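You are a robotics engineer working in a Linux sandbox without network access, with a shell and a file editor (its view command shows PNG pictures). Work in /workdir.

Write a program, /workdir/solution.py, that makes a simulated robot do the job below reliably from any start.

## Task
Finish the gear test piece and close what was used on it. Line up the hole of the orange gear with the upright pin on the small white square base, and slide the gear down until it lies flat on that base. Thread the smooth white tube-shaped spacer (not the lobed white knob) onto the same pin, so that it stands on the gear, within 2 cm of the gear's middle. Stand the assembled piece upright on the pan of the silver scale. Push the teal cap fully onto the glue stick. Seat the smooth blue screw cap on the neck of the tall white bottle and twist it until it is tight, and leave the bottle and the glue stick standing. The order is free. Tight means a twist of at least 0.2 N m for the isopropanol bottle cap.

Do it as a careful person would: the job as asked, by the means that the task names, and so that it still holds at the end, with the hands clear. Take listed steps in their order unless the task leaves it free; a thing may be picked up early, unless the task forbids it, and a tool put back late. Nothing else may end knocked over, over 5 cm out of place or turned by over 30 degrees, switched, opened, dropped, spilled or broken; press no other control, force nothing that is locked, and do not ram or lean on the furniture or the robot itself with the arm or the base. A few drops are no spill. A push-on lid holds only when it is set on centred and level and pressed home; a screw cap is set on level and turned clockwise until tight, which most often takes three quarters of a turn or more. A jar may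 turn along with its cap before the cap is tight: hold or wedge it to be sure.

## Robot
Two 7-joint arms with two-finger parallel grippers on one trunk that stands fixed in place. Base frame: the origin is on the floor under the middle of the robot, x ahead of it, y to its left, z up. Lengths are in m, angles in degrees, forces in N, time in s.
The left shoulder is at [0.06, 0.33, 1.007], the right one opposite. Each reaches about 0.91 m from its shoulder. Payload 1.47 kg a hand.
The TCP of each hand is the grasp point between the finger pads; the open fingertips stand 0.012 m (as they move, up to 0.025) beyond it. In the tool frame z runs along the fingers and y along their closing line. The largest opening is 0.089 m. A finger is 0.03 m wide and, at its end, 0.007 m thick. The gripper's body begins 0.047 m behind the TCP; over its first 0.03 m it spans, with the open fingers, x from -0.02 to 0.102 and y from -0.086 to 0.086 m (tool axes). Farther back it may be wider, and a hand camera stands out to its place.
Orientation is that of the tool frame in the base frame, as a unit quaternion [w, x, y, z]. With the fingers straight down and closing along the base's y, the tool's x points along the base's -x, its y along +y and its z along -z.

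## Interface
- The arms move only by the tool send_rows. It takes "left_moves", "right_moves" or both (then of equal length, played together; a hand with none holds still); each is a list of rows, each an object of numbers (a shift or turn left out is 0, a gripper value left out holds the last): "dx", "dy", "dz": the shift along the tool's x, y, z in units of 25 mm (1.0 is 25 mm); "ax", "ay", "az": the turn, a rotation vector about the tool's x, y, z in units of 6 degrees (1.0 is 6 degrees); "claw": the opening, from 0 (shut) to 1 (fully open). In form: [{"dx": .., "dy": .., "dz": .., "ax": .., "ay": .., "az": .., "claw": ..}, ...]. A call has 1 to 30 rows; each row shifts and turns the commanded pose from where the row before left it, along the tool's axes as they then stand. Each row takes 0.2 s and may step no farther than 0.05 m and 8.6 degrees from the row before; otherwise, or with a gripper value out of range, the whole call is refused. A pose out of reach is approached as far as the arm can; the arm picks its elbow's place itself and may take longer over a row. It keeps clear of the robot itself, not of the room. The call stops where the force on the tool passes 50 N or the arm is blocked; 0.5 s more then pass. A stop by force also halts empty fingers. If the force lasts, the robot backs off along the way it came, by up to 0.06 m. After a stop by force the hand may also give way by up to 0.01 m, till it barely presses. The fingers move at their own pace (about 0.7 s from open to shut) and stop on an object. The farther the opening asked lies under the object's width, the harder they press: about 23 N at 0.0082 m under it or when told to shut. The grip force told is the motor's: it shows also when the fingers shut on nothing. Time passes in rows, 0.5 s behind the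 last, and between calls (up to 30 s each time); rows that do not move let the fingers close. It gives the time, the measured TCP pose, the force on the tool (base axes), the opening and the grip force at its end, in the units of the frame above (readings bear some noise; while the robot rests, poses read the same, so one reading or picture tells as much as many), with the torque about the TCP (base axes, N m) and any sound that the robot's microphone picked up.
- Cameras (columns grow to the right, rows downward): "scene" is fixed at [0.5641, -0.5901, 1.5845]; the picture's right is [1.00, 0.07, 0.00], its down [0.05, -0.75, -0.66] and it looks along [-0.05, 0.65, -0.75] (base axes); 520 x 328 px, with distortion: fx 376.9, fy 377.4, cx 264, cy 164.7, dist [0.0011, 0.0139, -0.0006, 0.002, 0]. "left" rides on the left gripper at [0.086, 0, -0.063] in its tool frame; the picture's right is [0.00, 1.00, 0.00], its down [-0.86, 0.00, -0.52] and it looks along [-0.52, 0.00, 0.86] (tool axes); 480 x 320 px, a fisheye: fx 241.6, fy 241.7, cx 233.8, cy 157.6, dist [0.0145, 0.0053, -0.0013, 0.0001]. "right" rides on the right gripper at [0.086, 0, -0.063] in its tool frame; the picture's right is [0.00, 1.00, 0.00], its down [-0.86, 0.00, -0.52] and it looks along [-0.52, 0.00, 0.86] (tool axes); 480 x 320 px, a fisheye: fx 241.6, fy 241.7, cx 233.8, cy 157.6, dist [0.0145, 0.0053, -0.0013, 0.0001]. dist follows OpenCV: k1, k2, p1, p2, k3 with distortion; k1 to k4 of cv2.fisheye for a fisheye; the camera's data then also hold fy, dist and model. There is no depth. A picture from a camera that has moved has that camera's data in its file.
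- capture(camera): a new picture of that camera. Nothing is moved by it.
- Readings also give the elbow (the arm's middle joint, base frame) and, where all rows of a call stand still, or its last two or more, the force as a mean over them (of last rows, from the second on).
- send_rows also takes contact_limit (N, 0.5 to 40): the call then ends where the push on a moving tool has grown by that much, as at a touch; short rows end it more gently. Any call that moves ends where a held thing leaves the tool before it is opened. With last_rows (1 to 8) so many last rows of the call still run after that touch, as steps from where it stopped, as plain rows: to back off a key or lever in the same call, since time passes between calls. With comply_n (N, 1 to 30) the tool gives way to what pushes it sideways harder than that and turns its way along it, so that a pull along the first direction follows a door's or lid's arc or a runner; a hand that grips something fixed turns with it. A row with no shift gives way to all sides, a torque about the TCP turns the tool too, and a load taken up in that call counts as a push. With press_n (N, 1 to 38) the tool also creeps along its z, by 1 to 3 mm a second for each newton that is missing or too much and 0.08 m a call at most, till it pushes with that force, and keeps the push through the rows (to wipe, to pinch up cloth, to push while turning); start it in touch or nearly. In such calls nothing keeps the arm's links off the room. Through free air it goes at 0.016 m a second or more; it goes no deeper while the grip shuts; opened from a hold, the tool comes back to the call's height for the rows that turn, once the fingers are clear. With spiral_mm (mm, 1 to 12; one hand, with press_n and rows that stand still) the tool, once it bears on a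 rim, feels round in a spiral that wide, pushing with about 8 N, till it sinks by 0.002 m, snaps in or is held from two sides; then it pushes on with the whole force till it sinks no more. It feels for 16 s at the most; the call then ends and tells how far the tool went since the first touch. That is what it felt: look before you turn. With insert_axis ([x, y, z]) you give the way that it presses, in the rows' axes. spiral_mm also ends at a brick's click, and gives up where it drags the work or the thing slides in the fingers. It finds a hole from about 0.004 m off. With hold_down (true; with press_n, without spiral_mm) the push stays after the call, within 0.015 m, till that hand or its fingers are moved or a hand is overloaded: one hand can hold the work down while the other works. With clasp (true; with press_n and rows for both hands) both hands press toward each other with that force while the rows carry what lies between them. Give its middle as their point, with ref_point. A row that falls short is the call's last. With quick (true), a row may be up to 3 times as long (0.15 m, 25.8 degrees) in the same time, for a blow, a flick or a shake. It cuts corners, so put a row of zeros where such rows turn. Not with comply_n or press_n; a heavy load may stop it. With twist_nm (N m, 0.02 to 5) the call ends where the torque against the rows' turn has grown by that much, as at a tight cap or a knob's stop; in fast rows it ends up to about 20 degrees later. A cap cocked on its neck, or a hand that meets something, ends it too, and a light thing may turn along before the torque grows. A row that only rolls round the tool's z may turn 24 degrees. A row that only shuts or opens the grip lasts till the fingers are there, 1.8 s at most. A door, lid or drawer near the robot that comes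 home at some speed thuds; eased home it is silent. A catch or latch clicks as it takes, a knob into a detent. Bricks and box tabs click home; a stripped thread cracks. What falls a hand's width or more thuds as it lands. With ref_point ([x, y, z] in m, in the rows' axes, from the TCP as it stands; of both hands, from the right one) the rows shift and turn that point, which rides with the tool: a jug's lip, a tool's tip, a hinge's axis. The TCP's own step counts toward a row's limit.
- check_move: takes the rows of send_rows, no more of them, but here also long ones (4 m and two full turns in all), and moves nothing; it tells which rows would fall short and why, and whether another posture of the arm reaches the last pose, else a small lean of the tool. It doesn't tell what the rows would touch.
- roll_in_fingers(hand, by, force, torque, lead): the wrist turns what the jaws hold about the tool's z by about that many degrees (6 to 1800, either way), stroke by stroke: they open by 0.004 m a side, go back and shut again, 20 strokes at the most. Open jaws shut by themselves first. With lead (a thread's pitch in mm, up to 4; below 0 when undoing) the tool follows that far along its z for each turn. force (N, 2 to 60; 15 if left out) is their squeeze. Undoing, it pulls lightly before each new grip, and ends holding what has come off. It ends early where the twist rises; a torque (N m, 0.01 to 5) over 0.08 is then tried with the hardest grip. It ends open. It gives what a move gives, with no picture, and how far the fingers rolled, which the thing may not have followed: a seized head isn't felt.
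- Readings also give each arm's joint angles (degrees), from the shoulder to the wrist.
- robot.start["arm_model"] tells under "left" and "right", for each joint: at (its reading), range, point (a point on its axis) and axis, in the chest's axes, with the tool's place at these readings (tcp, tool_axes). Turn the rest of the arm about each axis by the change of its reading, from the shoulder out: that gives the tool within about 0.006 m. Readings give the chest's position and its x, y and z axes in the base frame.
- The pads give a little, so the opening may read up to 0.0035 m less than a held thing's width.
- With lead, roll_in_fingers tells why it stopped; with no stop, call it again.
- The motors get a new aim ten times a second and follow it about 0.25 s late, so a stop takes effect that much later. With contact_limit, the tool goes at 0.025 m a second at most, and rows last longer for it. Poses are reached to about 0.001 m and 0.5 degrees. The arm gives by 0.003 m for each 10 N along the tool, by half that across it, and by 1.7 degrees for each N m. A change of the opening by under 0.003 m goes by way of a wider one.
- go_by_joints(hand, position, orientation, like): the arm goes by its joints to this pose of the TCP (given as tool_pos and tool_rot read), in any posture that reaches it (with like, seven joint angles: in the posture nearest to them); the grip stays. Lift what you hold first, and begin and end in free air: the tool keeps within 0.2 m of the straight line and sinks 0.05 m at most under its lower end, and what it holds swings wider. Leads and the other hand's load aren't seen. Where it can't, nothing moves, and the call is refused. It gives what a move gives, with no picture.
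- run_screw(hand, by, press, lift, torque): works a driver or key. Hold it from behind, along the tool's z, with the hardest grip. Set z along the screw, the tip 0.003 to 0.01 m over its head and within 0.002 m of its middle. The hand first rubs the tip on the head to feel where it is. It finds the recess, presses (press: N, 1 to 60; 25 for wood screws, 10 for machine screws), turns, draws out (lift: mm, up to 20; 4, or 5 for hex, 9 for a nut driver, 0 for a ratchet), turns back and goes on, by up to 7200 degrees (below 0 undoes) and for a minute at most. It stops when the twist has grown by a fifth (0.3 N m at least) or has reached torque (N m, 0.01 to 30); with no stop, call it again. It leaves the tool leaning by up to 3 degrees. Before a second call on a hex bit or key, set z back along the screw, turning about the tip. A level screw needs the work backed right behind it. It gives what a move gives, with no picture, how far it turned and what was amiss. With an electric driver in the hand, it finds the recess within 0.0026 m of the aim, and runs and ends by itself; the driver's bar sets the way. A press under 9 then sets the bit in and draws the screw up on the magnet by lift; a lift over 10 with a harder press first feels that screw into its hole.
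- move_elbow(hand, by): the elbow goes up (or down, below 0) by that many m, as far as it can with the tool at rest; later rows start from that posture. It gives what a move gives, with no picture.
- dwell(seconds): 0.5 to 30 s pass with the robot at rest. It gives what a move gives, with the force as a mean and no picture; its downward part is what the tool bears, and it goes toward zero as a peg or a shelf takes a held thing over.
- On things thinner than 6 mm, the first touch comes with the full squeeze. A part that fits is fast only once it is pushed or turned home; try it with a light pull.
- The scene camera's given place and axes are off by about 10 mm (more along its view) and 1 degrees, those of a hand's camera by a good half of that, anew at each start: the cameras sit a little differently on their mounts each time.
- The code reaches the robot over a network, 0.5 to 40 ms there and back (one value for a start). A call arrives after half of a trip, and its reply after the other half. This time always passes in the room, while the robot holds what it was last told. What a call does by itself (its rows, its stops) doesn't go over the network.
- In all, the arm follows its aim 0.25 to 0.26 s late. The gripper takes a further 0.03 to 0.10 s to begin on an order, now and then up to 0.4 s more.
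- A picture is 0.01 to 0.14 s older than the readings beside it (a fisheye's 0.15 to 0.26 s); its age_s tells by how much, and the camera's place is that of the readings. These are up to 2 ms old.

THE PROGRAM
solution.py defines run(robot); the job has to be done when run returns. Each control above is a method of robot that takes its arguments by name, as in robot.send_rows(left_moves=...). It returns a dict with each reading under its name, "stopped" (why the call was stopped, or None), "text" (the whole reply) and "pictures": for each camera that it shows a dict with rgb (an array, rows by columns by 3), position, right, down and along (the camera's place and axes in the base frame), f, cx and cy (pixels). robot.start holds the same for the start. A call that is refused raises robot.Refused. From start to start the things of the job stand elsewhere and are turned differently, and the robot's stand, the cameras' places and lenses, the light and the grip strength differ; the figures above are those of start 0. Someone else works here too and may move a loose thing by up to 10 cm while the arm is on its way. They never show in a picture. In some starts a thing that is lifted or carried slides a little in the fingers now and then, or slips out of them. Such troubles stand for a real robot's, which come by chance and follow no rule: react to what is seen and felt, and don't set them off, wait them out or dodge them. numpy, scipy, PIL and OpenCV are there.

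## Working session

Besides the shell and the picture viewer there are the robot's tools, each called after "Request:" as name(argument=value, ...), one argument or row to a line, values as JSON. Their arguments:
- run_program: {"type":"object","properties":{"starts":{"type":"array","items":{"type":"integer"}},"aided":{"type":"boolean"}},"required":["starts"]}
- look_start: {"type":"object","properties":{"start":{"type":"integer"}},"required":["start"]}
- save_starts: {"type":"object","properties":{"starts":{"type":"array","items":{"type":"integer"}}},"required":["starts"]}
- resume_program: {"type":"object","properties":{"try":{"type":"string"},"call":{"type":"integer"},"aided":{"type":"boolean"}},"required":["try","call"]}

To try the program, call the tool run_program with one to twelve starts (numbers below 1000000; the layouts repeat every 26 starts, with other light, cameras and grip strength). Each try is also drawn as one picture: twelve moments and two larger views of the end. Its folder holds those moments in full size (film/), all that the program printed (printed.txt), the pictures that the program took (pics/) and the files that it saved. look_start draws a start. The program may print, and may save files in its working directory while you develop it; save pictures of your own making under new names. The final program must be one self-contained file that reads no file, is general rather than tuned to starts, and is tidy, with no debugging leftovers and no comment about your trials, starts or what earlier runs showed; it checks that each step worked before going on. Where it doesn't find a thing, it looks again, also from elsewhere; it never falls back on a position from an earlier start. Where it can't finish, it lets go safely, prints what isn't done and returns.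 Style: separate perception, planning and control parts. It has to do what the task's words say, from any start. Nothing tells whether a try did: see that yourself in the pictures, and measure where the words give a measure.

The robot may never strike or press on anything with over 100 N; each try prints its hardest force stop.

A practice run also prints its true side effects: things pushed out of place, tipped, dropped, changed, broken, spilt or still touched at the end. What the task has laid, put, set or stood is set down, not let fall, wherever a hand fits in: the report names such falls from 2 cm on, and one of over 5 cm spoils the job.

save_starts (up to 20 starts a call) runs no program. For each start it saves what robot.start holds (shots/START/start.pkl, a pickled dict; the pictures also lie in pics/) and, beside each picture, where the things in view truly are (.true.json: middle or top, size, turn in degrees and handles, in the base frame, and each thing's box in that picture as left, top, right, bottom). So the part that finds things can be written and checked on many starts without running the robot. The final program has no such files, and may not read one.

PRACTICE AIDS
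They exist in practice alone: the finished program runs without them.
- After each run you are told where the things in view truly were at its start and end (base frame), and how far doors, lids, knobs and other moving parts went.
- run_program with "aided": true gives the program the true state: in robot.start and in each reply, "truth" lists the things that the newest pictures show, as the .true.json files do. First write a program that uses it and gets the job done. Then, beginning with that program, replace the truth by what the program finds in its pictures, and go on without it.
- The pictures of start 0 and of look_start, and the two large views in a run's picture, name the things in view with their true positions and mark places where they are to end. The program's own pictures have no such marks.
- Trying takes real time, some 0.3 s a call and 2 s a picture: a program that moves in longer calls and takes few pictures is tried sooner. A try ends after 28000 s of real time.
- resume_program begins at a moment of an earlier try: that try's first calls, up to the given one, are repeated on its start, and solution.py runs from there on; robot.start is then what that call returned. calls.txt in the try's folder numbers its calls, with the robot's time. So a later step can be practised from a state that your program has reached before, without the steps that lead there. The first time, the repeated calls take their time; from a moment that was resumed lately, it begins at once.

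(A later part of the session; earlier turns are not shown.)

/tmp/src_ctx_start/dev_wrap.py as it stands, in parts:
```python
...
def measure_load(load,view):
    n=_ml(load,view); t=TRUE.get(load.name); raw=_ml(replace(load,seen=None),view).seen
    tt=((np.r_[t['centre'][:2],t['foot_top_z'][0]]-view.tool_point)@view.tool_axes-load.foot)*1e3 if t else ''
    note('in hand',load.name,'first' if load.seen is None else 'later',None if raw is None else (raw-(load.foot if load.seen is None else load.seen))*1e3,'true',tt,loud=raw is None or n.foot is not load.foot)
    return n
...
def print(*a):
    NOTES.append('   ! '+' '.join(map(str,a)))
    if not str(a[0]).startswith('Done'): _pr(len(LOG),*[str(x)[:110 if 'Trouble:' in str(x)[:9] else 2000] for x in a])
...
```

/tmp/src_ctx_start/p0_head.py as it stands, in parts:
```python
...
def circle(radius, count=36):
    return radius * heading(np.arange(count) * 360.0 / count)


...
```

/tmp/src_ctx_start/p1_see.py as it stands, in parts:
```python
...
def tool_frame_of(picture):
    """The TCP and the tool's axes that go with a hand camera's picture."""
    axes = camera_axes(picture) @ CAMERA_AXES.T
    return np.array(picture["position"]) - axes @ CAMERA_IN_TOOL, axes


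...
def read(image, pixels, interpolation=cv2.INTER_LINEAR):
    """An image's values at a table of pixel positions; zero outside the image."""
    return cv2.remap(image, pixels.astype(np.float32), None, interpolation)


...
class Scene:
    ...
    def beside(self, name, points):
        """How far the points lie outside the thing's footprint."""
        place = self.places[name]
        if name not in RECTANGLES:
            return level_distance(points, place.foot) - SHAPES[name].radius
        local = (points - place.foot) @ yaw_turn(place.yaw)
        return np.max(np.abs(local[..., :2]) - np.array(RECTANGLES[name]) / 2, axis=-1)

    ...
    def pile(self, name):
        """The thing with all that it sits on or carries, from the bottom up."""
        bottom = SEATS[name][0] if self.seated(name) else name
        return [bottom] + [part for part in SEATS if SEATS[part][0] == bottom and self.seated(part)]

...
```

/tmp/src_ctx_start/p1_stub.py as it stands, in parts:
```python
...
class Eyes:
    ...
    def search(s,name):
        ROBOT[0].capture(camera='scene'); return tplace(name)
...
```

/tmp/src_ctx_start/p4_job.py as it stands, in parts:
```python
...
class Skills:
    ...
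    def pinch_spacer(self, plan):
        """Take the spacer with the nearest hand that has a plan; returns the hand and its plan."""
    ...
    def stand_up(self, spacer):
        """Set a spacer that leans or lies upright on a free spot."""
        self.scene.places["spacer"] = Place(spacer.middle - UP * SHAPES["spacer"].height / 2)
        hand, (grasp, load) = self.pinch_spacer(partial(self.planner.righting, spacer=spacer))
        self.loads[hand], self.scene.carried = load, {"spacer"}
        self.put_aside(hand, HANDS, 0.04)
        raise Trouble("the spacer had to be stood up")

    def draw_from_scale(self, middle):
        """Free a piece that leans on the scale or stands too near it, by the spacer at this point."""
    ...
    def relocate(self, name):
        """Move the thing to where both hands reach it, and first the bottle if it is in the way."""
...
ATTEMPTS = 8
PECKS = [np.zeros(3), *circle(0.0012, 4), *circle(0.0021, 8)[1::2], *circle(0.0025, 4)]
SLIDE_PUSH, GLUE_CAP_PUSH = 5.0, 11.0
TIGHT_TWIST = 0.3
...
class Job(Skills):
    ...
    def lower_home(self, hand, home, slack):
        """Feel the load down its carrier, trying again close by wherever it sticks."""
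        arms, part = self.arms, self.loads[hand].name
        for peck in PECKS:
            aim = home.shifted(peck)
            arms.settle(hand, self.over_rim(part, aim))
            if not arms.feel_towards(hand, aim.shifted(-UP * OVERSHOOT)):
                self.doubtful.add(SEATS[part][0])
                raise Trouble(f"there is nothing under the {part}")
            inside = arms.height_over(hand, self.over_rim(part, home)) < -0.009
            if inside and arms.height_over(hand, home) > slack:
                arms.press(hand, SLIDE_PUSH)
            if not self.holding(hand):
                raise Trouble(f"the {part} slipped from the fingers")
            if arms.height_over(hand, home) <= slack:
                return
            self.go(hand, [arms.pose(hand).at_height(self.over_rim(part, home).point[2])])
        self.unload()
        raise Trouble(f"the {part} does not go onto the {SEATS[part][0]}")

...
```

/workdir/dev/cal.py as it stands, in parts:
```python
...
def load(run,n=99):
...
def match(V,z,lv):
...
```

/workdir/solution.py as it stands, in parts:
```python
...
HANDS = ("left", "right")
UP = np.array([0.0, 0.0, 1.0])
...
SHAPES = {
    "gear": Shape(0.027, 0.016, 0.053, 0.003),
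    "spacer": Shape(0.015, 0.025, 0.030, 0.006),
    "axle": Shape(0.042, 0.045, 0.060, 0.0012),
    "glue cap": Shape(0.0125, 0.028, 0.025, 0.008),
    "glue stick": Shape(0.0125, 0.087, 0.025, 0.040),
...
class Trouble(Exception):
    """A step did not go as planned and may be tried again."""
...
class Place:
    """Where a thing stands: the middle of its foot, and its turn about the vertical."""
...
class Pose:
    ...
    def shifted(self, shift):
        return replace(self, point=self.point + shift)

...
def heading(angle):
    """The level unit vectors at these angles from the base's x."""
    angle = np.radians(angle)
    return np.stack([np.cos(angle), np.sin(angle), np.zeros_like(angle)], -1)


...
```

```bash
cd /workdir; export OMP_NUM_THREADS=1; cat > dev/t20.py <<'E'
import sys,pickle,glob,re,numpy as np
sys.path.insert(0,'/workdir'); import solution as S
from scipy.spatial.transform import Rotation as R
np.set_printoptions(precision=2,suppress=True,linewidth=160)
for f in sorted(glob.glob('/workdir/runs/027_*/log.pkl'))[:8]:
    s,l=pickle.load(open(f,'rb')); D={'left':[],'right':[]}; last=s
    for i,(n,k,r,st) in enumerate(l):
        if 'left_tool_pos' in r: last=r
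        if n=='capture':
            h=k['camera']; p,A=S.tool_frame_of(r['pictures'][h]); B=R.from_quat(np.roll(last[h+'_tool_rot'],-1)).as_matrix()
            d=(p-last[h+'_tool_pos'])*1e3
            D[h].append([*d,*(d@A),*R.from_matrix(B.T@A).as_rotvec(degrees=True)])
    for h in D: print(f.split('/')[-2],h[0],len(D[h]),np.mean(D[h],0),np.std(D[h],0))
E
python dev/t20.py; sed -n 175,420p src/p1_see.py
```

```text
027_start1030 l 22 [-1.07  0.46 -0.4  -0.86  0.14  0.33  0.04 -0.05 -0.01] [0.17 0.23 0.16 0.59 0.6  0.21 0.04 0.06 0.05]
027_start1030 r 28 [-0.32 -0.21  0.67 -0.13  0.05 -0.68  0.06  0.01  0.02] [0.15 0.16 0.17 0.28 0.26 0.18 0.08 0.08 0.04]
027_start1031 l 19 [ 0.65  0.57 -0.56  0.29 -0.5   0.59 -0.05  0.06 -0.09] [0.15 0.13 0.17 0.48 0.44 0.18 0.06 0.06 0.04]
027_start1031 r 28 [-0.07  0.22  0.65  0.05 -0.02 -0.64 -0.02  0.01 -0.08] [0.15 0.14 0.15 0.26 0.19 0.15 0.07 0.09 0.04]
027_start1032 l 13 [-0.85 -0.54 -0.62 -0.52  0.43  0.53 -0.04  0.06  0.08] [0.23 0.19 0.19 0.72 0.43 0.3  0.07 0.06 0.04]
027_start1032 r 34 [ 0.12 -0.41  0.68  0.03  0.17 -0.67 -0.05  0.03  0.1 ] [0.16 0.18 0.14 0.32 0.35 0.15 0.06 0.07 0.04]
027_start1033 l 25 [-0.13 -1.2  -0.6   0.06  1.    0.59  0.   -0.02 -0.07] [0.14 0.11 0.13 0.51 0.48 0.14 0.06 0.06 0.04]
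027_start1033 r 28 [ 0.41 -0.25  0.75  0.17  0.32 -0.73  0.04 -0.   -0.07] [0.13 0.16 0.15 0.34 0.23 0.19 0.04 0.05 0.04]
027_start1034 l 29 [-0.18 -1.42 -0.74  0.03  1.14  0.73  0.05  0.03  0.04] [0.13 0.16 0.15 0.67 0.6  0.15 0.04 0.05 0.05]
027_start1034 r 22 [ 0.57 -0.18  0.88  0.22  0.15 -0.81  0.01  0.01  0.04] [0.08 0.14 0.16 0.55 0.31 0.23 0.05 0.04 0.05]
027_start1035 l 36 [-1.33  0.54 -0.76 -1.1  -0.23  0.71  0.07  0.02 -0.04] [0.14 0.14 0.17 0.55 0.78 0.22 0.05 0.06 0.05]
027_start1035 r 22 [-0.29 -0.36  0.86 -0.11  0.09 -0.87  0.01  0.03 -0.02] [0.15 0.17 0.15 0.29 0.36 0.15 0.07 0.06 0.04]
027_start1036 l 30 [ 0.95 -0.77 -0.67  0.49  0.17  0.72  0.01 -0.03  0.01] [0.16 0.2  0.14 0.71 0.84 0.19 0.04 0.06 0.04]
027_start1036 r 35 [ 0.34  0.27  0.82  0.21 -0.05 -0.79  0.03 -0.01  0.02] [0.15 0.15 0.17 0.37 0.32 0.18 0.06 0.05 0.05]
027_start1037 l 25 [-0.11  1.48 -0.58 -0.71 -1.08  0.55  0.05 -0.07  0.04] [0.19 0.18 0.14 0.53 0.6  0.15 0.05 0.07 0.04]
027_start1037 r 22 [-0.56  0.24  0.82 -0.1  -0.24 -0.86  0.04  0.    0.03] [0.18 0.1  0.18 0.39 0.34 0.21 0.07 0.08 0.05]
        gaps = []
        for pair in matches:
            slopes = [(rays := local @ view.axes.T) / rays[:, 2:] for view, local in pair]
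            hits = [view.point + slope * (values[0] - view.point[2])
                    for (view, _), slope in zip(pair, slopes)]
            gap, parallax = hits[0] - hits[1], unit(slopes[0] - slopes[1])
            gaps += [np.sum(gap * parallax, -1), np.cross(gap, parallax)[:, 2]]
        gaps = np.concatenate(gaps) / tolerance
        return np.concatenate([np.sign(gaps) * np.sqrt(np.log1p(gaps ** 2)),
                               values[1:] / np.tile(np.repeat([0.005, 0.01], 3), 2)])

    values = np.concatenate([[NOMINAL_BENCH_HEIGHT], np.zeros(12)])
    for levels, tolerances in ((2, (0.004, 0.001)), (1, (0.001, 0.0003))):
        matches = matched_rays(views, values[0], levels)
        for tolerance in tolerances:
            values = least_squares(misfits, values, args=(matches, tolerance), x_scale=0.001,
                                   max_nfev=15).x
        apply(values)
    return values[0], apply(values)


def colour_map(views, colour, grid):
    """How much each cell of a level grid looks like the colour, over all views that show it."""
    total, weight = 0.0, 1e-3
    for view in views:
        pixels = view.project(grid)
        shown = read(view.open_pixels, pixels, cv2.INTER_NEAREST) * view.steepness(grid) ** 4
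        total, weight = total + shown * read(view.classes[colour], pixels), weight + shown
    return (total / weight).astype(np.float32)


class Bench:
    """The bench top: its outline and where clutter lies on it."""

    def __init__(self, scene, views):
        self.grid = level_grid(MAP_CELL, scene.height)
        wood = (cv2.blur(colour_map(views, "wood", self.grid), (3, 3)) > 0.4).astype(np.uint8)
        patches, count = ndimage.label(cv2.morphologyEx(wood, cv2.MORPH_OPEN, np.ones((7, 7))))
        largest = patches == 1 + np.argmax(np.bincount(patches.ravel())[1:])
        top = cv2.fillConvexPoly(np.zeros_like(wood), cv2.convexHull(cv2.findNonZero(largest.astype(np.uint8))), 1)
        clutter = cv2.erode(top, np.ones((9, 9))) > wood
        for name in scene.places:
            clutter &= scene.beside(name, self.grid) > 0.006 + 0.3 * SHAPES[name].height
        clutter = cv2.morphologyEx(clutter.astype(np.uint8), cv2.MORPH_OPEN, np.ones((4, 4)))
        self.from_edge = ndimage.distance_transform_edt(top) * MAP_CELL
        self.from_clutter = ndimage.distance_transform_edt(clutter == 0) * MAP_CELL

    def cell(self, points):
        cells = np.round((points - self.grid[0, 0])[..., :2] / MAP_CELL).astype(int)
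        return tuple(np.moveaxis(np.clip(cells, 0, np.array(self.from_edge.shape) - 1), -1, 0))

    def clutter_distance(self, points):
        return self.from_clutter[self.cell(points)]

    def is_under(self, point):
        return self.from_edge[self.cell(point)] > 0.01

    def spots(self, margin):
        """Points of the top that lie at least this far from its edge."""
        return self.grid[::4, ::4][self.from_edge[::4, ::4] > margin].astype(float)


@dataclass(frozen=True)
class Edge:
    """A closed anticlockwise outline; the mix of red, green and blue is higher inside it."""
    points: np.ndarray
    mix: tuple
    faces: tuple = ALL_ROUND


@dataclass(frozen=True)
class Look:
    """A thing's looks: rings (colour, height, inner radius, outer radius, weight) and edges."""
    rings: tuple
    edges: tuple
    period: float = 0.0
    on_any_shade: bool = False
    lean: float = 0.0


def rim(radius, height, mix, faces=ALL_ROUND, count=40):
    return Edge(circle(radius, count) + UP * height, mix, faces)


def rounded_rectangle(sides, corner, height, mix):
    half = np.array([*sides, 0.0]) / 2
    turns = [[1, 1, 0], [-1, 1, 0], [-1, -1, 0], [1, -1, 0], [1, 1, 0]] * half
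    lines = []
    for start, end in zip(turns, turns[1:]):
        cut = corner * unit(end - start)
        lines.append(np.linspace(start + cut, end - cut, 20))
    return Edge(np.concatenate(lines) + UP * height, mix)


def teeth(root, tip, count, height, mix):
    angles = np.arange(8 * count) * 360.0 / (8 * count)
    radii = np.interp(np.cos(np.radians(count * angles)), (-0.5, 0.65), (root, tip))
    return Edge(radii[:, None] * heading(angles) + UP * height, mix)


LOOKS = {
    "gear": Look((("orange", 0.016, 0.007, 0.021, 0.7), ("orange", 0.016, 0.031, 0.038, -0.7),
                  ("dark", 0.016, 0.0, 0.002, 0.6), ("dark", 0.016, 0.008, 0.020, -1.0)),
                 (teeth(0.0232, 0.027, 18, 0.016, ORANGE), rim(0.0047, 0.016, DARK)), 20.0),
    "spacer": Look((("white", 0.025, 0.007, 0.014, 1.0), ("white", 0.025, 0.019, 0.025, -0.7),
                    ("white", 0.025, 0.0, 0.003, -0.4)),
                   (rim(0.015, 0.025, LIGHT), rim(0.0058, 0.025, DARK))),
    "axle": Look((("white", 0.007, 0.0, 0.030, 1.0), ("white", 0.007, 0.044, 0.052, -1.0)),
                 (rounded_rectangle((BASE_SIDE, BASE_SIDE), 0.003, BASE_HEIGHT, LIGHT),), 90.0, True),
    "glue cap": Look((("teal", 0.028, 0.0, 0.011, 1.0), ("teal", 0.028, 0.018, 0.024, -1.0)),
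                     (rim(0.0122, 0.028, TEAL), rim(0.0121, 0.0, TEAL, NEAR))),
    "glue stick": Look((("white", 0.087, 0.0, 0.008, 0.6), ("white", 0.068, 0.0, 0.011, 0.5),
                        ("white", 0.087, 0.018, 0.026, -0.7)),
                       (rim(0.0082, 0.087, LIGHT), rim(0.0124, 0.068, LIGHT, NEAR),
                        rim(0.0124, 0.0, DARK, NEAR, 20))),
    "bottle cap": Look((("blue", 0.016, 0.0, 0.015, 1.0), ("blue", 0.016, 0.021, 0.028, -1.0)),
                       (rim(0.0166, 0.016, BLUE), rim(0.0165, 0.0, BLUE, NEAR))),
    "bottle": Look((("grey", 0.14, 0.0, 0.030, 0.6), ("wood", 0.0, 0.045, 0.06, 0.3),
                    ("wood", 0.0, 0.0, 0.03, -0.5), ("blue", 0.166, 0.014, 0.019, 1.5)),
                   (rim(0.0128, 0.183, DARK), rim(0.017, 0.165, BLUE, NEAR, 60))),
    "scale": Look((("grey", 0.018, 0.0, 0.085, 1.0), ("wood", 0.018, 0.13, 0.15, 0.7)),
                  (rounded_rectangle(SCALE_SIDES, SCALE_CORNER, 0.018, (-0.8, 0.0, 1.0)),), 180.0),
}

# The pin fills the seated gear's hole, and the seated cap runs into the blue ring on the neck.
SEATED_EDGES = {
    "gear": LOOKS["gear"].edges[:1],
    "bottle cap": (rim(0.0166, 0.016, BLUE, FAR), rim(0.017, -0.007, BLUE, NEAR)),
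}

# In the fingers' shadow the spacer is now lighter, now darker than what lies behind it.
HELD_LOOKS = {
    "spacer": replace(LOOKS["spacer"], on_any_shade=True,
                      edges=(*LOOKS["spacer"].edges, rim(0.015, 0.0, LIGHT, NEAR))),
}


def look_of(name, seated=False):
    look = LOOKS[name]
    return replace(look, edges=SEATED_EDGES.get(name, look.edges)) if seated else look


def askew_look(lean):
    """The spacer about its middle, with its top tipped by this angle."""
    half = SHAPES["spacer"].height / 2
    edges = (rim(0.015, half, LIGHT), rim(0.0058, half, DARK, UPPER_HOLE, 20),
             rim(0.015, -half, LIGHT, NEAR), rim(0.0058, -half, DARK, LOWER_HOLE, 20))
    rings = ((("grey", 0.0, 0.0, 0.011, 1.0), ("grey", 0.0, 0.025, 0.031, -0.6)) if lean == LYING
             else [(colour, half, *rest) for colour, _, *rest in LOOKS["spacer"].rings])
    return Look(rings, edges, {0.0: 0.0, LYING: 180.0}.get(lean, 360.0), True, lean)


def colour_candidates(look, views, floor, area, count=4):
    """The best (score, foot) pairs for a thing that stands at this height within the area."""
    border = max(ring[3] for ring in look.rings)
    area = [(low - border, high + border) for low, high in area]
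    maps, score = {}, 0.0
    for colour, height, inner, outer, weight in look.rings:
        if (colour, height) not in maps:
            maps[colour, height] = colour_map(views, colour, level_grid(MAP_CELL, floor + height, area))
        reach = int(outer / MAP_CELL) + 1
        radii = MAP_CELL * np.hypot(*np.mgrid[-reach:reach + 1, -reach:reach + 1])
        kernel = ((radii >= inner) & (radii <= outer)).astype(np.float32)
        score = score + weight * cv2.filter2D(maps[colour, height], -1, kernel / kernel.sum())
    inside = (slice(int(border / MAP_CELL), -int(border / MAP_CELL)),) * 2
    score, feet = score[inside], level_grid(MAP_CELL, floor, area)[inside].astype(float)
    peaks = score == ndimage.maximum_filter(score, 9)
    return [(score[peaks][k], feet[peaks][k]) for k in np.argsort(-score[peaks])[:count]]


class OutlineFit:
    """Fits a thing's edges to views, first by a grid search and then to a fraction of a pixel."""

    def __init__(self, look, views, covers=()):
        edges, self.period, self.on_any_shade = look.edges, look.period, look.on_any_shade
        self.views = [(view, view.without(view.open_pixels, covers)) for view in views]
        self.points = np.concatenate([edge.points for edge in edges])
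        self.tangents = np.concatenate([outline_tangents(edge.points) for edge in edges])
        self.owners = np.repeat(np.eye(len(edges)), [len(edge.points) for edge in edges], axis=0)
        self.mixes = self.owners @ [edge.mix for edge in edges]
        self.faces = self.owners @ [edge.faces for edge in edges]
        self.lean = Rotation.from_euler("y", look.lean, degrees=True).as_matrix()

    def samples(self, foot, yaw):
        """For each view: which edge points it shows, their places and outward picture normals."""
        turn = yaw_turn(yaw) @ self.lean
        points, tangents = foot + self.points @ turn.T, self.tangents @ turn.T
        walls = np.cross(tangents, turn[:, 2])
        for view, mask in self.views:
            pixels = view.project(points)
            along = unit(view.project(points + 1e-4 * tangents) - pixels)
            sights = unit(view.point - points)
            facing = np.column_stack([np.sum(walls * sights, -1), sights @ turn[:, 2]])
            shown = read(mask, pixels[None], cv2.INTER_NEAREST)[0] > 0
            shown &= (sights[:, 2] > 0.45) & np.any(self.faces * facing > (0.025, 0.3), -1)
            if shown.any():
                yield view, shown, points[shown], along[shown, ::-1] * [-1, 1]

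    def contrast(self, view, pixels, normals, mixes, span):
        """The fall of the colour mix across the edge, and the brightness there."""
        inner, outer = (read(view.colour, pixels + side * span * normals) for side in (-1, 1))
        brightness = 30.0 + np.mean(inner + outer, -1) / 2
        if self.on_any_shade:
            return 0.6 * np.linalg.norm(inner - outer, axis=-1), brightness
        return np.sum((inner - outer) * mixes, -1), brightness

    def coarse(self, foot, shifts):
        """The (foot, yaw), over these shifts and all yaws, at which the edges stand out most."""
        best = (-np.inf, foot, 0.0)
        step = np.degrees(0.0016 / np.linalg.norm(self.points[:, :2], axis=-1).max()) + 0.5
        for yaw in np.arange(0.0, max(self.period, step), step):
            total, count = np.zeros(len(shifts)), 1
            for view, shown, points, normals in self.samples(foot, yaw):
                pixels = view.project(points + shifts[:, None])
                fall, level = self.contrast(view, pixels, normals, self.mixes[shown], 1.3)
                total, count = total + np.tanh(6 * fall / level).sum(1), count + len(points)
            if total.max() / count > best[0]:
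                best = (total.max() / count, foot + shifts[total.argmax()], yaw)
        return best[1:]

    def edge_offsets(self, view, pixels, normals, mixes):
        """How far outward, in pixels, each point's edge lies, and how clear it is (0 to 1)."""
        steps = np.arange(-2.5, 2.51, 0.25)
        fall, level = self.contrast(view, pixels + steps[:, None, None] * normals, normals, mixes, 0.8)
        peak = fall.argmax(0)
        top = np.maximum(fall - 0.7 * fall.max(0), 0.0) * (np.abs(steps[:, None] - steps[peak]) < 1.3)
        clear = ramp(fall.max(0) / level.mean(0), 0.025, 0.09) * (peak > 0) * (peak < len(steps) - 1)
        return steps @ top / (top.sum(0) + 1e-9), clear

    def fine(self, foot, yaw, free_height=False):
        """The fitted place and the share of the outline that was found there.

        Blur makes an edge look a little wider or narrower than it is, so each edge may swell,
        unless the height is wanted: that shows only in the edges' size.
        """
        stiffness = np.diag([0.3, 0.3, 0.01 if free_height else 1e6, 0.01 if self.period else 1e6]
                            + [1e6 if free_height else 6.0] * self.owners.shape[1])
        swells, quality = np.zeros(self.owners.shape[1]), 0.0
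        for tolerance in (1.5, 1.0, 0.7, 0.5, 0.5):
            found = []
            for view, shown, points, normals in self.samples(foot, yaw):
                pixels = view.project(points)
                nudges = [*(0.001 * np.eye(3)), np.radians(1.0) * np.cross(UP, points - foot)]
                slopes = [np.sum((view.project(points + nudge) - pixels) * normals, -1) for nudge in nudges]
                found.append((np.column_stack([*slopes, self.owners[shown]]),
                              *self.edge_offsets(view, pixels, normals, self.mixes[shown])))
```

```bash
cd /workdir; export OMP_NUM_THREADS=1; sed -n 420,633p src/p1_see.py
```

```text
                              *self.edge_offsets(view, pixels, normals, self.mixes[shown])))
            if sum(len(rows) for rows, _, _ in found) < 0.25 * len(self.points):
                return Place(foot, yaw), 0.0
            rows, offsets, clears = map(np.concatenate, zip(*found))
            weights = clears / (1 + ((offsets - rows[:, 4:] @ swells) / tolerance) ** 2)
            step = np.linalg.solve((rows.T * weights) @ rows + stiffness, (rows.T * weights) @ offsets)
            foot, yaw, swells = foot + 0.001 * step[:3], yaw + step[3], step[4:]
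            quality = np.mean(clears * (np.abs(offsets - rows @ step) < 1.0))
        return Place(foot, yaw), quality


def outline_tangents(points):
    """Unit tangents of a closed outline, each from the nearer neighbours only."""
    ahead = np.roll(points, -1, 0) - points
    links = unit(ahead) * (np.linalg.norm(ahead, axis=-1, keepdims=True)
                           < 1.3 * np.median(np.linalg.norm(ahead, axis=-1)) + 0.001)
    return unit(links + np.roll(links, 1, 0))


def shift_grid(reach, step, *directions):
    ticks = np.arange(-reach, reach + step / 2, step)
    return np.array(list(product(ticks, repeat=len(directions)))) @ np.array(directions)


def solid(name, foot):
    """Points whose hull is the thing, taken as an upright cylinder."""
    ring = foot + circle(SHAPES[name].radius, 16)
    return np.vstack([ring, ring + UP * SHAPES[name].height])


def measure(look, foot, views, reach, covers=()):
    """The place, within reach of this foot, that best fits the edges, and the fit's quality."""
    fit = OutlineFit(look, views, covers)
    return fit.fine(*fit.coarse(foot, shift_grid(reach, max(0.001, reach / 8), *np.eye(3)[:2])))


def measure_load(load, view):
    """The load as it sits in the fingers now; a slide along the line of sight shows least well."""
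    fit = OutlineFit(HELD_LOOKS.get(load.name, LOOKS[load.name]), [view])
    expected = view.tool_point + view.tool_axes @ load.foot
    sight = unit(expected + UP * SHAPES[load.name].height / 2 - view.point)
    shifts = shift_grid(0.0182, 0.0007, view.tool_axes[:, 2])
    shifts = (shifts[:, None] + shift_grid(0.0045, 0.0015, view.tool_axes[:, 0])).reshape(-1, 3)
    place, quality = fit.fine(*fit.coarse(expected, shifts), free_height=True)
    if quality < FAIR_FIT:
        return load
    seen = (place.foot - view.tool_point) @ view.tool_axes
    if load.seen is None:
        return replace(load, seen=seen)
    slide, sight = (seen - load.seen) * [1, 0, 1], sight @ view.tool_axes
    if np.hypot(slide @ sight / DEPTH_DOUBT, np.cross(slide, sight)[1] / CROSS_DOUBT) < 1:
        return load
    return replace(load, foot=load.foot + slide, seen=seen)


class Cameras:
    """What has been learnt of the hand cameras; it turns their pictures into views."""

    def __init__(self):
        self.mounts = {hand: np.zeros(6) for hand in HANDS}
        self.woods = {hand: np.zeros(3) for hand in HANDS}

    def view(self, hand, picture, opening):
        view = View(hand, picture, opening)
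        view.correct(self.mounts[hand])
        view.wood = self.woods[hand]
        return view

    def calibrate(self, views):
        """Learn the mounts and the wood's colour from views of the bench; returns its height."""
        height, self.mounts = calibrate(views)
        for hand in HANDS:
            own = [view for view in views if view.hand == hand]
            tones = np.concatenate([view.tones[view.open_pixels > 0] for view in own])
            self.woods[hand] = np.median(tones[(tones[:, 0] < -0.45) & (tones[:, 2] > 3.5)], axis=0)
            for view in own:
                view.wood = self.woods[hand]
        return height


class Scene:
    """Where the things stand, which of them sit on each other, and which are in a hand."""

    def __init__(self, height):
        self.height = height
        self.bench = None
        self.places = {}
        self.carried = set()
        self.refuted = {name: [] for name in SHAPES}

    def top(self, name):
        return self.places[name].foot[2] + SHAPES[name].height

    def beside(self, name, points):
        """How far the points lie outside the thing's footprint."""
        place = self.places[name]
        if name not in RECTANGLES:
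            return level_distance(points, place.foot) - SHAPES[name].radius
        local = (points - place.foot) @ yaw_turn(place.yaw)
        return np.max(np.abs(local[..., :2]) - np.array(RECTANGLES[name]) / 2, axis=-1)

    def distance(self, name, points):
        """How far the points lie from the thing; the pin counts as wide as the spacer."""
        foot, beside = self.places[name].foot, self.beside(name, points)
        above = points[..., 2] - self.top(name)
        if name != "axle":
            return np.maximum(beside, above)
        return np.minimum(np.maximum(beside, points[..., 2] - foot[2] - BASE_HEIGHT),
                          np.maximum(level_distance(points, foot) - SHAPES["spacer"].radius, above))

    def away_from_scale(self, point):
        """The level direction in which the point lies from the scale's rim."""
        turn = yaw_turn(self.places["scale"].yaw)
        local = ((point - self.places["scale"].foot) @ turn)[:2]
        half = np.array(SCALE_SIDES) / 2 - SCALE_CORNER
        return turn[:, :2] @ unit(local - np.clip(local, -half, half))

    def ground(self, point):
        """The point of the bench, or of the scale's pan, that lies under this one."""
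        on_pan = "scale" in self.places and self.beside("scale", point) < 0
        return np.array([*point[:2], self.top("scale") if on_pan else self.height])

    def seat(self, part):
        carrier, height = SEATS[part]
        return self.places[carrier].foot + UP * height

    def seated(self, part):
        return (part in SEATS and part in self.places and SEATS[part][0] in self.places
                and np.linalg.norm(self.places[part].foot - self.seat(part)) < 0.005)

    def pile(self, name):
        """The thing with all that it sits on or carries, from the bottom up."""
        bottom = SEATS[name][0] if self.seated(name) else name
        return [bottom] + [part for part in SEATS if SEATS[part][0] == bottom and self.seated(part)]

    def move(self, name, place):
        """Note a thing's new place; its pile goes with it."""
        shift = place.foot - self.places[name].foot
        for other in self.pile(name):
            self.places[other] = replace(self.places[other], foot=self.places[other].foot + shift)
        self.places[name] = place

    def covers(self, name):
        """Solids that hide some of the thing from above."""
        pile = self.pile(name)
        return [solid(part, self.places[part].foot) for part in pile[pile.index(name) + 1:]]

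    def locate(self, name, view, covers=()):
        """The thing's place in a view, close to where it is thought to be, and the fit's quality."""
        return measure(look_of(name, self.seated(name)), self.places[name].foot, [view], 0.008,
                       [*self.covers(name), *covers])

    def credit(self, name, foot):
        """A find counts less in the clutter, and where a closer look has shown nothing."""
        doubts = sum(level_distance(foot, refuted) < 0.007 for refuted in self.refuted[name])
        if self.bench and name != "scale" and self.bench.clutter_distance(foot) == 0:
            doubts += 1
        return 0.4 ** doubts

    def find(self, name, views, area):
        """The thing's likeliest place in the area, loose or seated, or None."""
        grounds = [(self.height, area)]
        if name != "scale" and "scale" in self.places:
            grounds.append((self.top("scale"), area_around(self.places["scale"].foot, 0.11)))
        lifts = [0.0, SEATS[name][1]] if name in SEATS else [0.0]
        best = (0.1, None)
        for (ground, within), lift in product(grounds, lifts):
            for score, foot in colour_candidates(LOOKS[name], views, ground + lift, within):
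                if name != "scale" and abs(self.ground(foot)[2] - ground) > 0.001:
                    continue
                score = min(score, 1.0) * self.credit(name, foot)
                if score > max(best[0], 0.2):
                    place, quality = measure(look_of(name, lift > 0), foot, views,
                                             0.015 if name == "scale" else 0.005)
                    if quality > LEAST_FIT.get(name, GOOD_FIT) and score * quality > best[0]:
                        best = (score * quality, place)
                if best[0] > 0.7:
                    return best[1]
        return best[1]

    def find_askew(self, views, area, attitudes):
        """The spacer in one of these attitudes, each a lean and a height of its middle, or None."""
        best, shifts = (ASKEW_FIT, None), shift_grid(0.008, 0.002, *np.eye(3)[:2])
        for lean, height in attitudes:
            look = askew_look(lean)
            fit = OutlineFit(look, views)
            for _, middle in colour_candidates(look, views, self.height + height, area, 5):
                place, quality = fit.fine(*fit.coarse(middle, shifts), free_height=True)
                if quality > best[0] and len(list(fit.samples(place.foot, place.yaw))) > 1:
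                    best = (quality, Askew(place.foot, place.yaw, lean))
        return best[1]

    def recognise(self, name, views, area=WITHIN_REACH):
        """Find the thing anew, and what sat on it, from the top down; False if one is missing."""
        pile, found = self.pile(name), {}
        for sought in reversed(pile[pile.index(name):]):
            found[sought] = place = self.find(sought, views, WORK_AREA if name == "scale" else area)
            if place is None:
                return False
            ground = self.ground(place.foot)
            if sought in SEATS and place.foot[2] > ground[2] + 0.003:
                carrier = SEATS[sought][0]
                if sought == "spacer":
                    found["gear"], quality = measure(look_of("gear", True), ground + UP * BASE_HEIGHT,
                                                     views, 0.002, [solid(sought, place.foot)])
                    if quality < FAIR_FIT:
                        return False
                covers = [solid(part, place.foot) for part, place in found.items()]
                found[carrier] = Place(ground, measure(look_of(carrier), ground, views, 0.002, covers)[0].yaw)
                break
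        self.places.update(found)
        return True
```

```bash
cd /workdir; export OMP_NUM_THREADS=1; cat > dev/pk4.py <<'E'
import sys,pickle,glob,re,numpy as np,collections
from scipy.spatial.transform import Rotation as R
np.set_printoptions(precision=2,suppress=True,linewidth=160)
NM={'gcap':('glue stick cap','glue stick'),'bcap':('isopropanol bottle cap','isopropanol bottle'),'gear':('printed gear','printed test axle'),'spacer':('printed spacer','printed test axle')}
V=[]
for f in sorted(sum((glob.glob(f'/workdir/runs/{a}/log.pkl') for a in sys.argv[1:]),[])):
    s,l=pickle.load(open(f,'rb')); first=True; raw={}; cur=0
    for line in open(f.replace('log.pkl','notes.txt')):
        m=re.match(r'(\d+) ',line)
        if m: cur=int(m[1])
        m=re.search(r'in hand .* first \[([^\]]*)\]',line)
        if m: raw[cur]=np.array(m[1].split(),float)
    for i,(n,k,r,st) in enumerate(l):
        if 'lower_home' not in st: first=True
        if st[-2:]==['lower_home','feel_towards'] and first:
            h='left' if 'left_moves' in k else 'right'; w=r[h+'_width']
            part='gear' if w>.045 else 'bcap' if w>.0315 else 'spacer' if w>.027 else 'gcap'
            q=l[i-1][2]; t=q.get('truth') or []; t=t if isinstance(t,list) else t['things']; b={x['name']:x for x in t}
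            try:
                p,c=NM[part]; off=(np.array(b[p]['centre'])-b[c]['centre'])*1e3; A=R.from_quat(np.roll(q[h+'_tool_rot'],-1)).as_matrix(); off[2]=0
                rw=raw[max(k for k in raw if k<i)]
                V.append((h=='left',list(NM).index(part),*(off@A)[:2],*rw))
            except (KeyError,ValueError): pass
            first=False
V=np.array(V,float)
for p in range(4):
    m=V[:,1]==p; v=V[m]
    print(list(NM)[p],m.sum(),'off',v[:,2:4].mean(0),v[:,2:4].std(0),'raw',v[:,4:].mean(0),v[:,4:].std(0),'corr x,y',np.corrcoef(v[:,2],v[:,4])[0,1].round(2),np.corrcoef(v[:,3],v[:,5])[0,1].round(2),'resid',(v[:,2:4]-v[:,4:6]).mean(0),(v[:,2:4]-v[:,4:6]).std(0))
E
python dev/pk4.py '018_*' '020_*' '023_*' '027_*'
```

```text
gcap 44 off [-0.34  0.62] [0.58 0.55] raw [-0.98  0.64  0.9 ] [0.35 0.19 0.43] corr x,y 0.18 0.34 resid [ 0.65 -0.02] [0.62 0.52]
bcap 44 off [-0.38  0.34] [0.56 0.53] raw [-0.84  0.61  0.48] [0.37 0.15 0.42] corr x,y 0.23 0.34 resid [ 0.46 -0.27] [0.6 0.5]
gear 43 off [-0.31  0.7 ] [0.49 0.56] raw [ 0.1   0.67 -0.02] [0.36 0.14 0.48] corr x,y 0.38 0.43 resid [-0.41  0.03] [0.49 0.52]
spacer 47 off [-0.14  0.64] [1.  0.5] raw [ 0.37  0.56 -0.59] [0.94 0.24 0.84] corr x,y -0.02 0.0 resid [-0.5   0.08] [1.39 0.55]
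```

```bash
cd /workdir; export OMP_NUM_THREADS=1; python - <<'E'
import numpy as np,sys
sys.path.insert(0,'.'); from solution import circle,PECKS
rng=np.random.default_rng(0); N=40000
def sim(P,cap,sig):
    e=rng.normal(0,sig,(N,2)); done=np.zeros(N,bool); n=np.zeros(N)
    for p in P:
        n+=~done; done|=np.hypot(*(e+np.array(p)[:2]*1e3+rng.normal(0,.55,(N,2))).T)<cap; e+=rng.normal(0,.15,(N,2))
    return f'{1-done.mean():.3f}/{n.mean():.1f}'
Z=np.zeros(3)
pats={'now':PECKS,'a':[Z,Z,*circle(.0008,3),*-circle(.0012,3),*circle(.002,6)],'b':[Z,*circle(.0007,3),*-circle(.0012,3),*circle(.002,6)],
 'c':[Z,*circle(.0006,3),*circle(.0012,8)[1::2],*circle(.002,6)],
 'spiral':[0.0006*np.sqrt(k)*np.array([np.cos(2.4*k),np.sin(2.4*k),0]) for k in range(14)],
 'spiral2':[0.00017*k*np.array([np.cos(2.4*k),np.sin(2.4*k),0]) for k in range(14)],
 'spiral3':[0.00017*k*np.array([np.cos(2.4*k),np.sin(2.4*k),0]) for k in range(16)]}
for k,P in pats.items(): print(k,[sim(P,c,s) for c,s in ((.7,.45),(.7,.8),(.7,1.4),(1.0,.45),(1.0,1.4),(1.7,1.0),(1.7,2.0))])
E
```

```text
now ['0.306/5.6', '0.357/6.8', '0.478/8.8', '0.066/2.6', '0.222/6.4', '0.004/2.0', '0.176/5.7']
a ['0.100/3.8', '0.202/6.0', '0.427/9.2', '0.007/1.9', '0.227/7.0', '0.009/2.1', '0.230/6.7']
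b ['0.138/4.0', '0.234/5.9', '0.448/8.7', '0.013/2.0', '0.234/6.6', '0.009/2.1', '0.228/6.2']
c ['0.107/3.9', '0.204/6.0', '0.426/9.2', '0.008/1.9', '0.226/7.0', '0.008/2.1', '0.234/6.7']
spiral ['0.144/4.3', '0.224/6.2', '0.425/9.1', '0.014/2.0', '0.217/6.7', '0.007/2.0', '0.231/6.4']
spiral2 ['0.065/3.4', '0.186/5.9', '0.441/9.4', '0.004/1.8', '0.262/7.4', '0.013/2.2', '0.259/7.0']
spiral3 ['0.062/3.6', '0.169/6.2', '0.405/10.2', '0.004/1.8', '0.220/7.9', '0.008/2.2', '0.217/7.5']
```

```bash
cd /workdir; python - <<'E'
import re
def sub(f,a,b):
    s=open(f).read(); assert s.count(a)==1,(f,a,s.count(a)); open(f,'w').write(s.replace(a,b))
sub('src/p1_see.py','''    """The load as it sits in the fingers now; a slide along the line of sight shows least well."""
''','''    """The load as it sits in the fingers now; a slide along the line of sight shows least well.

    The jaws centre a load, so an offset seen across them is the camera's own error. It is
    kept, as the camera makes the same error with the carrier.
    """
''')
sub('src/p1_see.py','''        return replace(load, seen=seen)
''','''        across = np.clip(seen, -0.001, 0.001) * [0, 1, 0]
        return replace(load, foot=load.foot + across, seen=seen)
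''')
sub('src/p4_job.py','''PECKS = [np.zeros(3), *circle(0.0012, 4), *circle(0.0021, 8)[1::2], *circle(0.0025, 4)]
''','''
# A part that sticks is tried again along a spiral, which reaches this far from the aim.
PECKS = [share * heading(137.5 * count) for count, share in enumerate(np.linspace(0.0, 1.0, 15))]
PECK_REACH = {"gear": 0.004, "spacer": 0.004, "glue cap": 0.0022, "bottle cap": 0.0028}
''')
sub('src/p4_job.py','aim = home.shifted(peck)','aim = home.shifted(PECK_REACH[part] * peck)')
sub('src/p4_job.py','''        self.scene.places["spacer"] = Place(spacer.middle - UP * SHAPES["spacer"].height / 2)
        hand, (grasp, load) = self.pinch_spacer(partial(self.planner.righting, spacer=spacer))
''','''        self.scene.places["spacer"] = Place(spacer.middle - UP * SHAPES["spacer"].height / 2)
        plan = partial(self.planner.righting, spacer=spacer)
        if not any(map(plan, HANDS)):
            self.relocate(self.scene.neighbour("spacer"))
            raise Trouble("room had to be made at the spacer")
        hand, (grasp, load) = self.pinch_spacer(plan)
''')
sub('src/p1_see.py','''    def move(self, name, place):
''','''    def neighbour(self, name):
        """The nearest other thing that may be moved, by the bottom of its pile."""
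        others = self.places.keys() - {"scale", *self.pile(name)}
        return self.pile(min(others, key=lambda other: self.beside(other, self.places[name].foot)))[0]

    def move(self, name, place):
''')
s=open('src/dev_wrap.py').read().replace("loud=raw is None or n.foot is not load.foot","loud=raw is None or (load.seen is not None and n.foot is not load.foot)"); open('src/dev_wrap.py','w').write(s)
E
dev/build.sh; cat /tmp/inj2.py >> solution.py
```

```text
1850 ../solution.py
```

Request:
run_program(
  starts=[1028,1042,1043,1044],
  aided=true,
)

```text
start 1028: the program ran to its end; ended at 362 s after 245 calls; force stops 0; side effects: none; picture: runs/028_start1028/film.png
truly, at the start (base frame, m): printed gear middle [0.546, 0.399, 0.768], turned -155.0 degrees; test axle foot top [0.555, 0.106, 0.767], turned -146.0 degrees; printed spacer middle [0.441, 0.02, 0.772], turned 153.0 degrees; printed test axle middle [0.555, 0.106, 0.782], turned -146.0 degrees; kitchen scale pan top [0.758, -0.05, 0.778], turned -90.0 degrees; glue stick middle [0.424, 0.419, 0.803], turned 65.0 degrees; isopropanol bottle middle [0.37, -0.098, 0.851], turned -2.0 degrees; glue stick cap middle [0.45, 0.33, 0.774], turned -90.0 degrees; isopropanol bottle cap middle [0.5, -0.15, 0.768], turned -90.0 degrees; usb stick middle [0.625, 0.39, 0.764], turned -70.0 degrees; sponge middle [0.65, 0.24, 0.776]
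truly, at the end (base frame, m): printed gear middle [0.741, -0.051, 0.794], turned 163.0 degrees; test axle foot top [0.74, -0.051, 0.785], turned -160.0 degrees; printed spacer middle [0.742, -0.051, 0.814], turned 49.0 degrees; printed test axle middle [0.74, -0.051, 0.8], turned -160.0 degrees; kitchen scale pan top [0.758, -0.05, 0.778], turned -90.0 degrees; glue stick middle [0.424, 0.419, 0.803], turned 65.0 degrees; isopropanol bottle middle [0.37, -0.098, 0.851], turned -2.0 degrees; glue stick cap middle [0.45, 0.33, 0.774], turned -90.0 degrees
truly, parts that move: kitchen scale tare button slides from 0 (shut) to 2 (open) mm: -0 at the start, -0 to -0 on the way, -0 at the end
87 DROP [-82. -36.  14.] 90
87 Trouble: -
97 askew (array([470.,  68., 773.]), 8, 90.0) ([0.471, 0.069, 0.774], 90)
110 Trouble: the spacer had to be stood up
136 DROP [ -80. -101.   12.] 180
136 Trouble: -
180 DROP [ 51. -78.  12.] 0
180 Trouble: -

start 1042: the program ran to its end; ended at 361 s after 239 calls; force stops 0; side effects: bin spacer white tipped; picture: runs/028_start1042/film.png
truly, at the start (base frame, m): printed gear middle [0.42, 0.335, 0.768], turned 47.0 degrees; test axle foot top [0.517, 0.055, 0.767], turned -71.0 degrees; printed spacer middle [0.475, 0.171, 0.772], turned 0.0 degrees; printed test axle middle [0.517, 0.055, 0.782], turned -71.0 degrees; kitchen scale pan top [0.758, -0.15, 0.778], turned -90.0 degrees; glue stick middle [0.557, 0.437, 0.803], turned -30.0 degrees; isopropanol bottle middle [0.516, -0.122, 0.851], turned -15.0 degrees; glue stick cap middle [0.45, 0.23, 0.774], turned -90.0 degrees; isopropanol bottle cap middle [0.5, -0.25, 0.768], turned -90.0 degrees; usb stick middle [0.625, 0.29, 0.764], turned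 -70.0 degrees; sanding block middle [0.635, 0.47, 0.775], turned -95.0 degrees; kitchen scale tare button middle [0.654, -0.205, 0.779], slid to -0.0 (shut 0.0, open 0.002)
truly, at the end (base frame, m): printed gear middle [0.74, -0.149, 0.794], turned 8.0 degrees; printed spacer middle [0.739, -0.149, 0.814], turned 36.0 degrees; printed test axle middle [0.74, -0.15, 0.8], turned -80.0 degrees; glue stick middle [0.557, 0.437, 0.803], turned -30.0 degrees; isopropanol bottle middle [0.516, -0.122, 0.851], turned -15.0 degrees
truly, parts that move: kitchen scale tare button slides from 0 (shut) to 2 (open) mm: -0 at the start, -0 to -0 on the way, -0 at the end
86 DROP [-79. -24.  14.] 90
86 Trouble: -
96 askew (array([437.,  29., 774.]), 8, 90.0) ([0.437, 0.03, 0.774], 90)
110 Trouble: the spacer is not where it should be
137 DROP [-19.  43.  12.] 0
137 Trouble: -
178 DROP [79. -8. 12.] 180
178 Trouble: -

start 1043: the program ran to its end; ended at 415 s after 286 calls; force stops 0; side effects: none; picture: runs/028_start1043/film.png
truly, at the start (base frame, m): printed gear middle [0.423, 0.166, 0.768], turned 164.0 degrees; test axle foot top [0.529, 0.194, 0.767], turned -167.0 degrees; printed spacer middle [0.487, 0.024, 0.772], turned -154.0 degrees; printed test axle middle [0.529, 0.194, 0.782], turned -167.0 degrees; kitchen scale pan top [0.808, -0.1, 0.778], turned -90.0 degrees; glue stick middle [0.615, 0.402, 0.803], turned 127.0 degrees; isopropanol bottle middle [0.606, 0.068, 0.851], turned -7.0 degrees; glue stick cap middle [0.5, 0.28, 0.774], turned -90.0 degrees; usb stick middle [0.675, 0.34, 0.764], turned -70.0 degrees
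truly, at the end (base frame, m): printed gear middle [0.79, -0.099, 0.794], turned 174.0 degrees; test axle foot top [0.791, -0.1, 0.785], turned -160.0 degrees; printed spacer middle [0.791, -0.101, 0.814], turned -60.0 degrees; printed test axle middle [0.791, -0.1, 0.8], turned -160.0 degrees; kitchen scale pan top [0.808, -0.1, 0.778], turned -90.0 degrees; glue stick middle [0.615, 0.402, 0.803], turned 127.0 degrees; isopropanol bottle middle [0.6, -0.011, 0.851], turned -8.0 degrees
truly, parts that move: kitchen scale tare button slides from 0 (shut) to 2 (open) mm: -0 at the start, -0 to -0 on the way, -0 at the end
86 DROP [-82. -16.  14.] 90
86 Trouble: -
96 askew (array([447., 180., 773.]), 1, 90.0) ([0.447, 0.179, 0.774], 90)
108 Trouble: the spacer had to be stood up
137 DROP [ 65. -56.  12.] 0
137 Trouble: -
199 DROP [ 15. -96.  14.] 90
199 Trouble: -
209 askew (array([544., 101., 774.]), 81, 90.0) ([0.544, 0.1, 0.774], 90)
221 Trouble: the spacer had to be stood up

start 1044: the program ran to its end; ended at 897 s after 658 calls; force stops 0; side effects: bin spacer white tipped; picture: runs/028_start1044/film.png
truly, at the start (base frame, m): printed gear middle [0.586, 0.338, 0.768], turned 48.0 degrees; test axle foot top [0.608, 0.24, 0.767], turned 79.0 degrees; printed spacer middle [0.453, -0.016, 0.772], turned -115.0 degrees; printed test axle middle [0.608, 0.24, 0.782], turned 79.0 degrees; kitchen scale pan top [0.808, -0.15, 0.778], turned -90.0 degrees; glue stick middle [0.421, 0.057, 0.803], turned 123.0 degrees; isopropanol bottle middle [0.584, -0.008, 0.851], turned 64.0 degrees; glue stick cap middle [0.5, 0.23, 0.774], turned -90.0 degrees; isopropanol bottle cap middle [0.55, -0.25, 0.768], turned -90.0 degrees
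truly, at the end (base frame, m): printed gear middle [0.608, 0.24, 0.776], turned 107.0 degrees; test axle foot top [0.608, 0.24, 0.767], turned 79.0 degrees; printed spacer middle [0.513, 0.157, 0.774], turned -87.0 degrees; printed test axle middle [0.608, 0.24, 0.782], turned 79.0 degrees; kitchen scale pan top [0.808, -0.15, 0.778], turned -90.0 degrees; glue stick middle [0.421, 0.057, 0.803], turned 123.0 degrees; isopropanol bottle middle [0.584, -0.008, 0.851], turned 64.0 degrees
truly, parts that move: kitchen scale tare button slides from 0 (shut) to 2 (open) mm: -0 at the start, -0 to -0 on the way, -0 at the end; filament dryer key slides from 0 (shut) to 3 (open) mm: -0 at the start, -0 to -0 on the way, -0 at the end
82 DROP [-94. -83.  13.] 90
82 Trouble: -
97 measure spacer 1 q 0.19 [694.6 -95.9 778.6] [ 1.22 -4.46]
109 measure spacer 1 q 0.19 [ 713.  -282.   760.6] [ 2.63 -1.91]
118 askew None ([0.513, 0.157, 0.774], 90)
154 Trouble: the spacer is nowhere to be seen
164 askew None ([0.513, 0.157, 0.774], 90)
200 Trouble: the spacer is nowhere to be seen
224 askew None ([0.513, 0.157, 0.774], 90)
260 Trouble: the spacer is nowhere to be seen
270 askew None ([0.513, 0.157, 0.774], 90)
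306 Trouble: the spacer is nowhere to be seen
316 askew None ([0.513, 0.157, 0.774], 90)
352 Trouble: the spacer is nowhere to be seen
376 askew None ([0.513, 0.157, 0.774], 90)
412 Trouble: the spacer is nowhere to be seen
422 askew None ([0.513, 0.157, 0.774], 90)
458 Trouble: the spacer is nowhere to be seen
468 askew None ([0.513, 0.157, 0.774], 90)
504 Trouble: the spacer is nowhere to be seen
528 askew None ([0.513, 0.157, 0.774], 90)
564 Trouble: the spacer is nowhere to be seen
574 askew None ([0.513, 0.157, 0.774], 90)
610 Trouble: the spacer is nowhere to be seen
620 askew None ([0.513, 0.157, 0.774], 90)
656 Trouble: the spacer is nowhere to be seen
656 Not done: the test piece, assembled and on the scale
```

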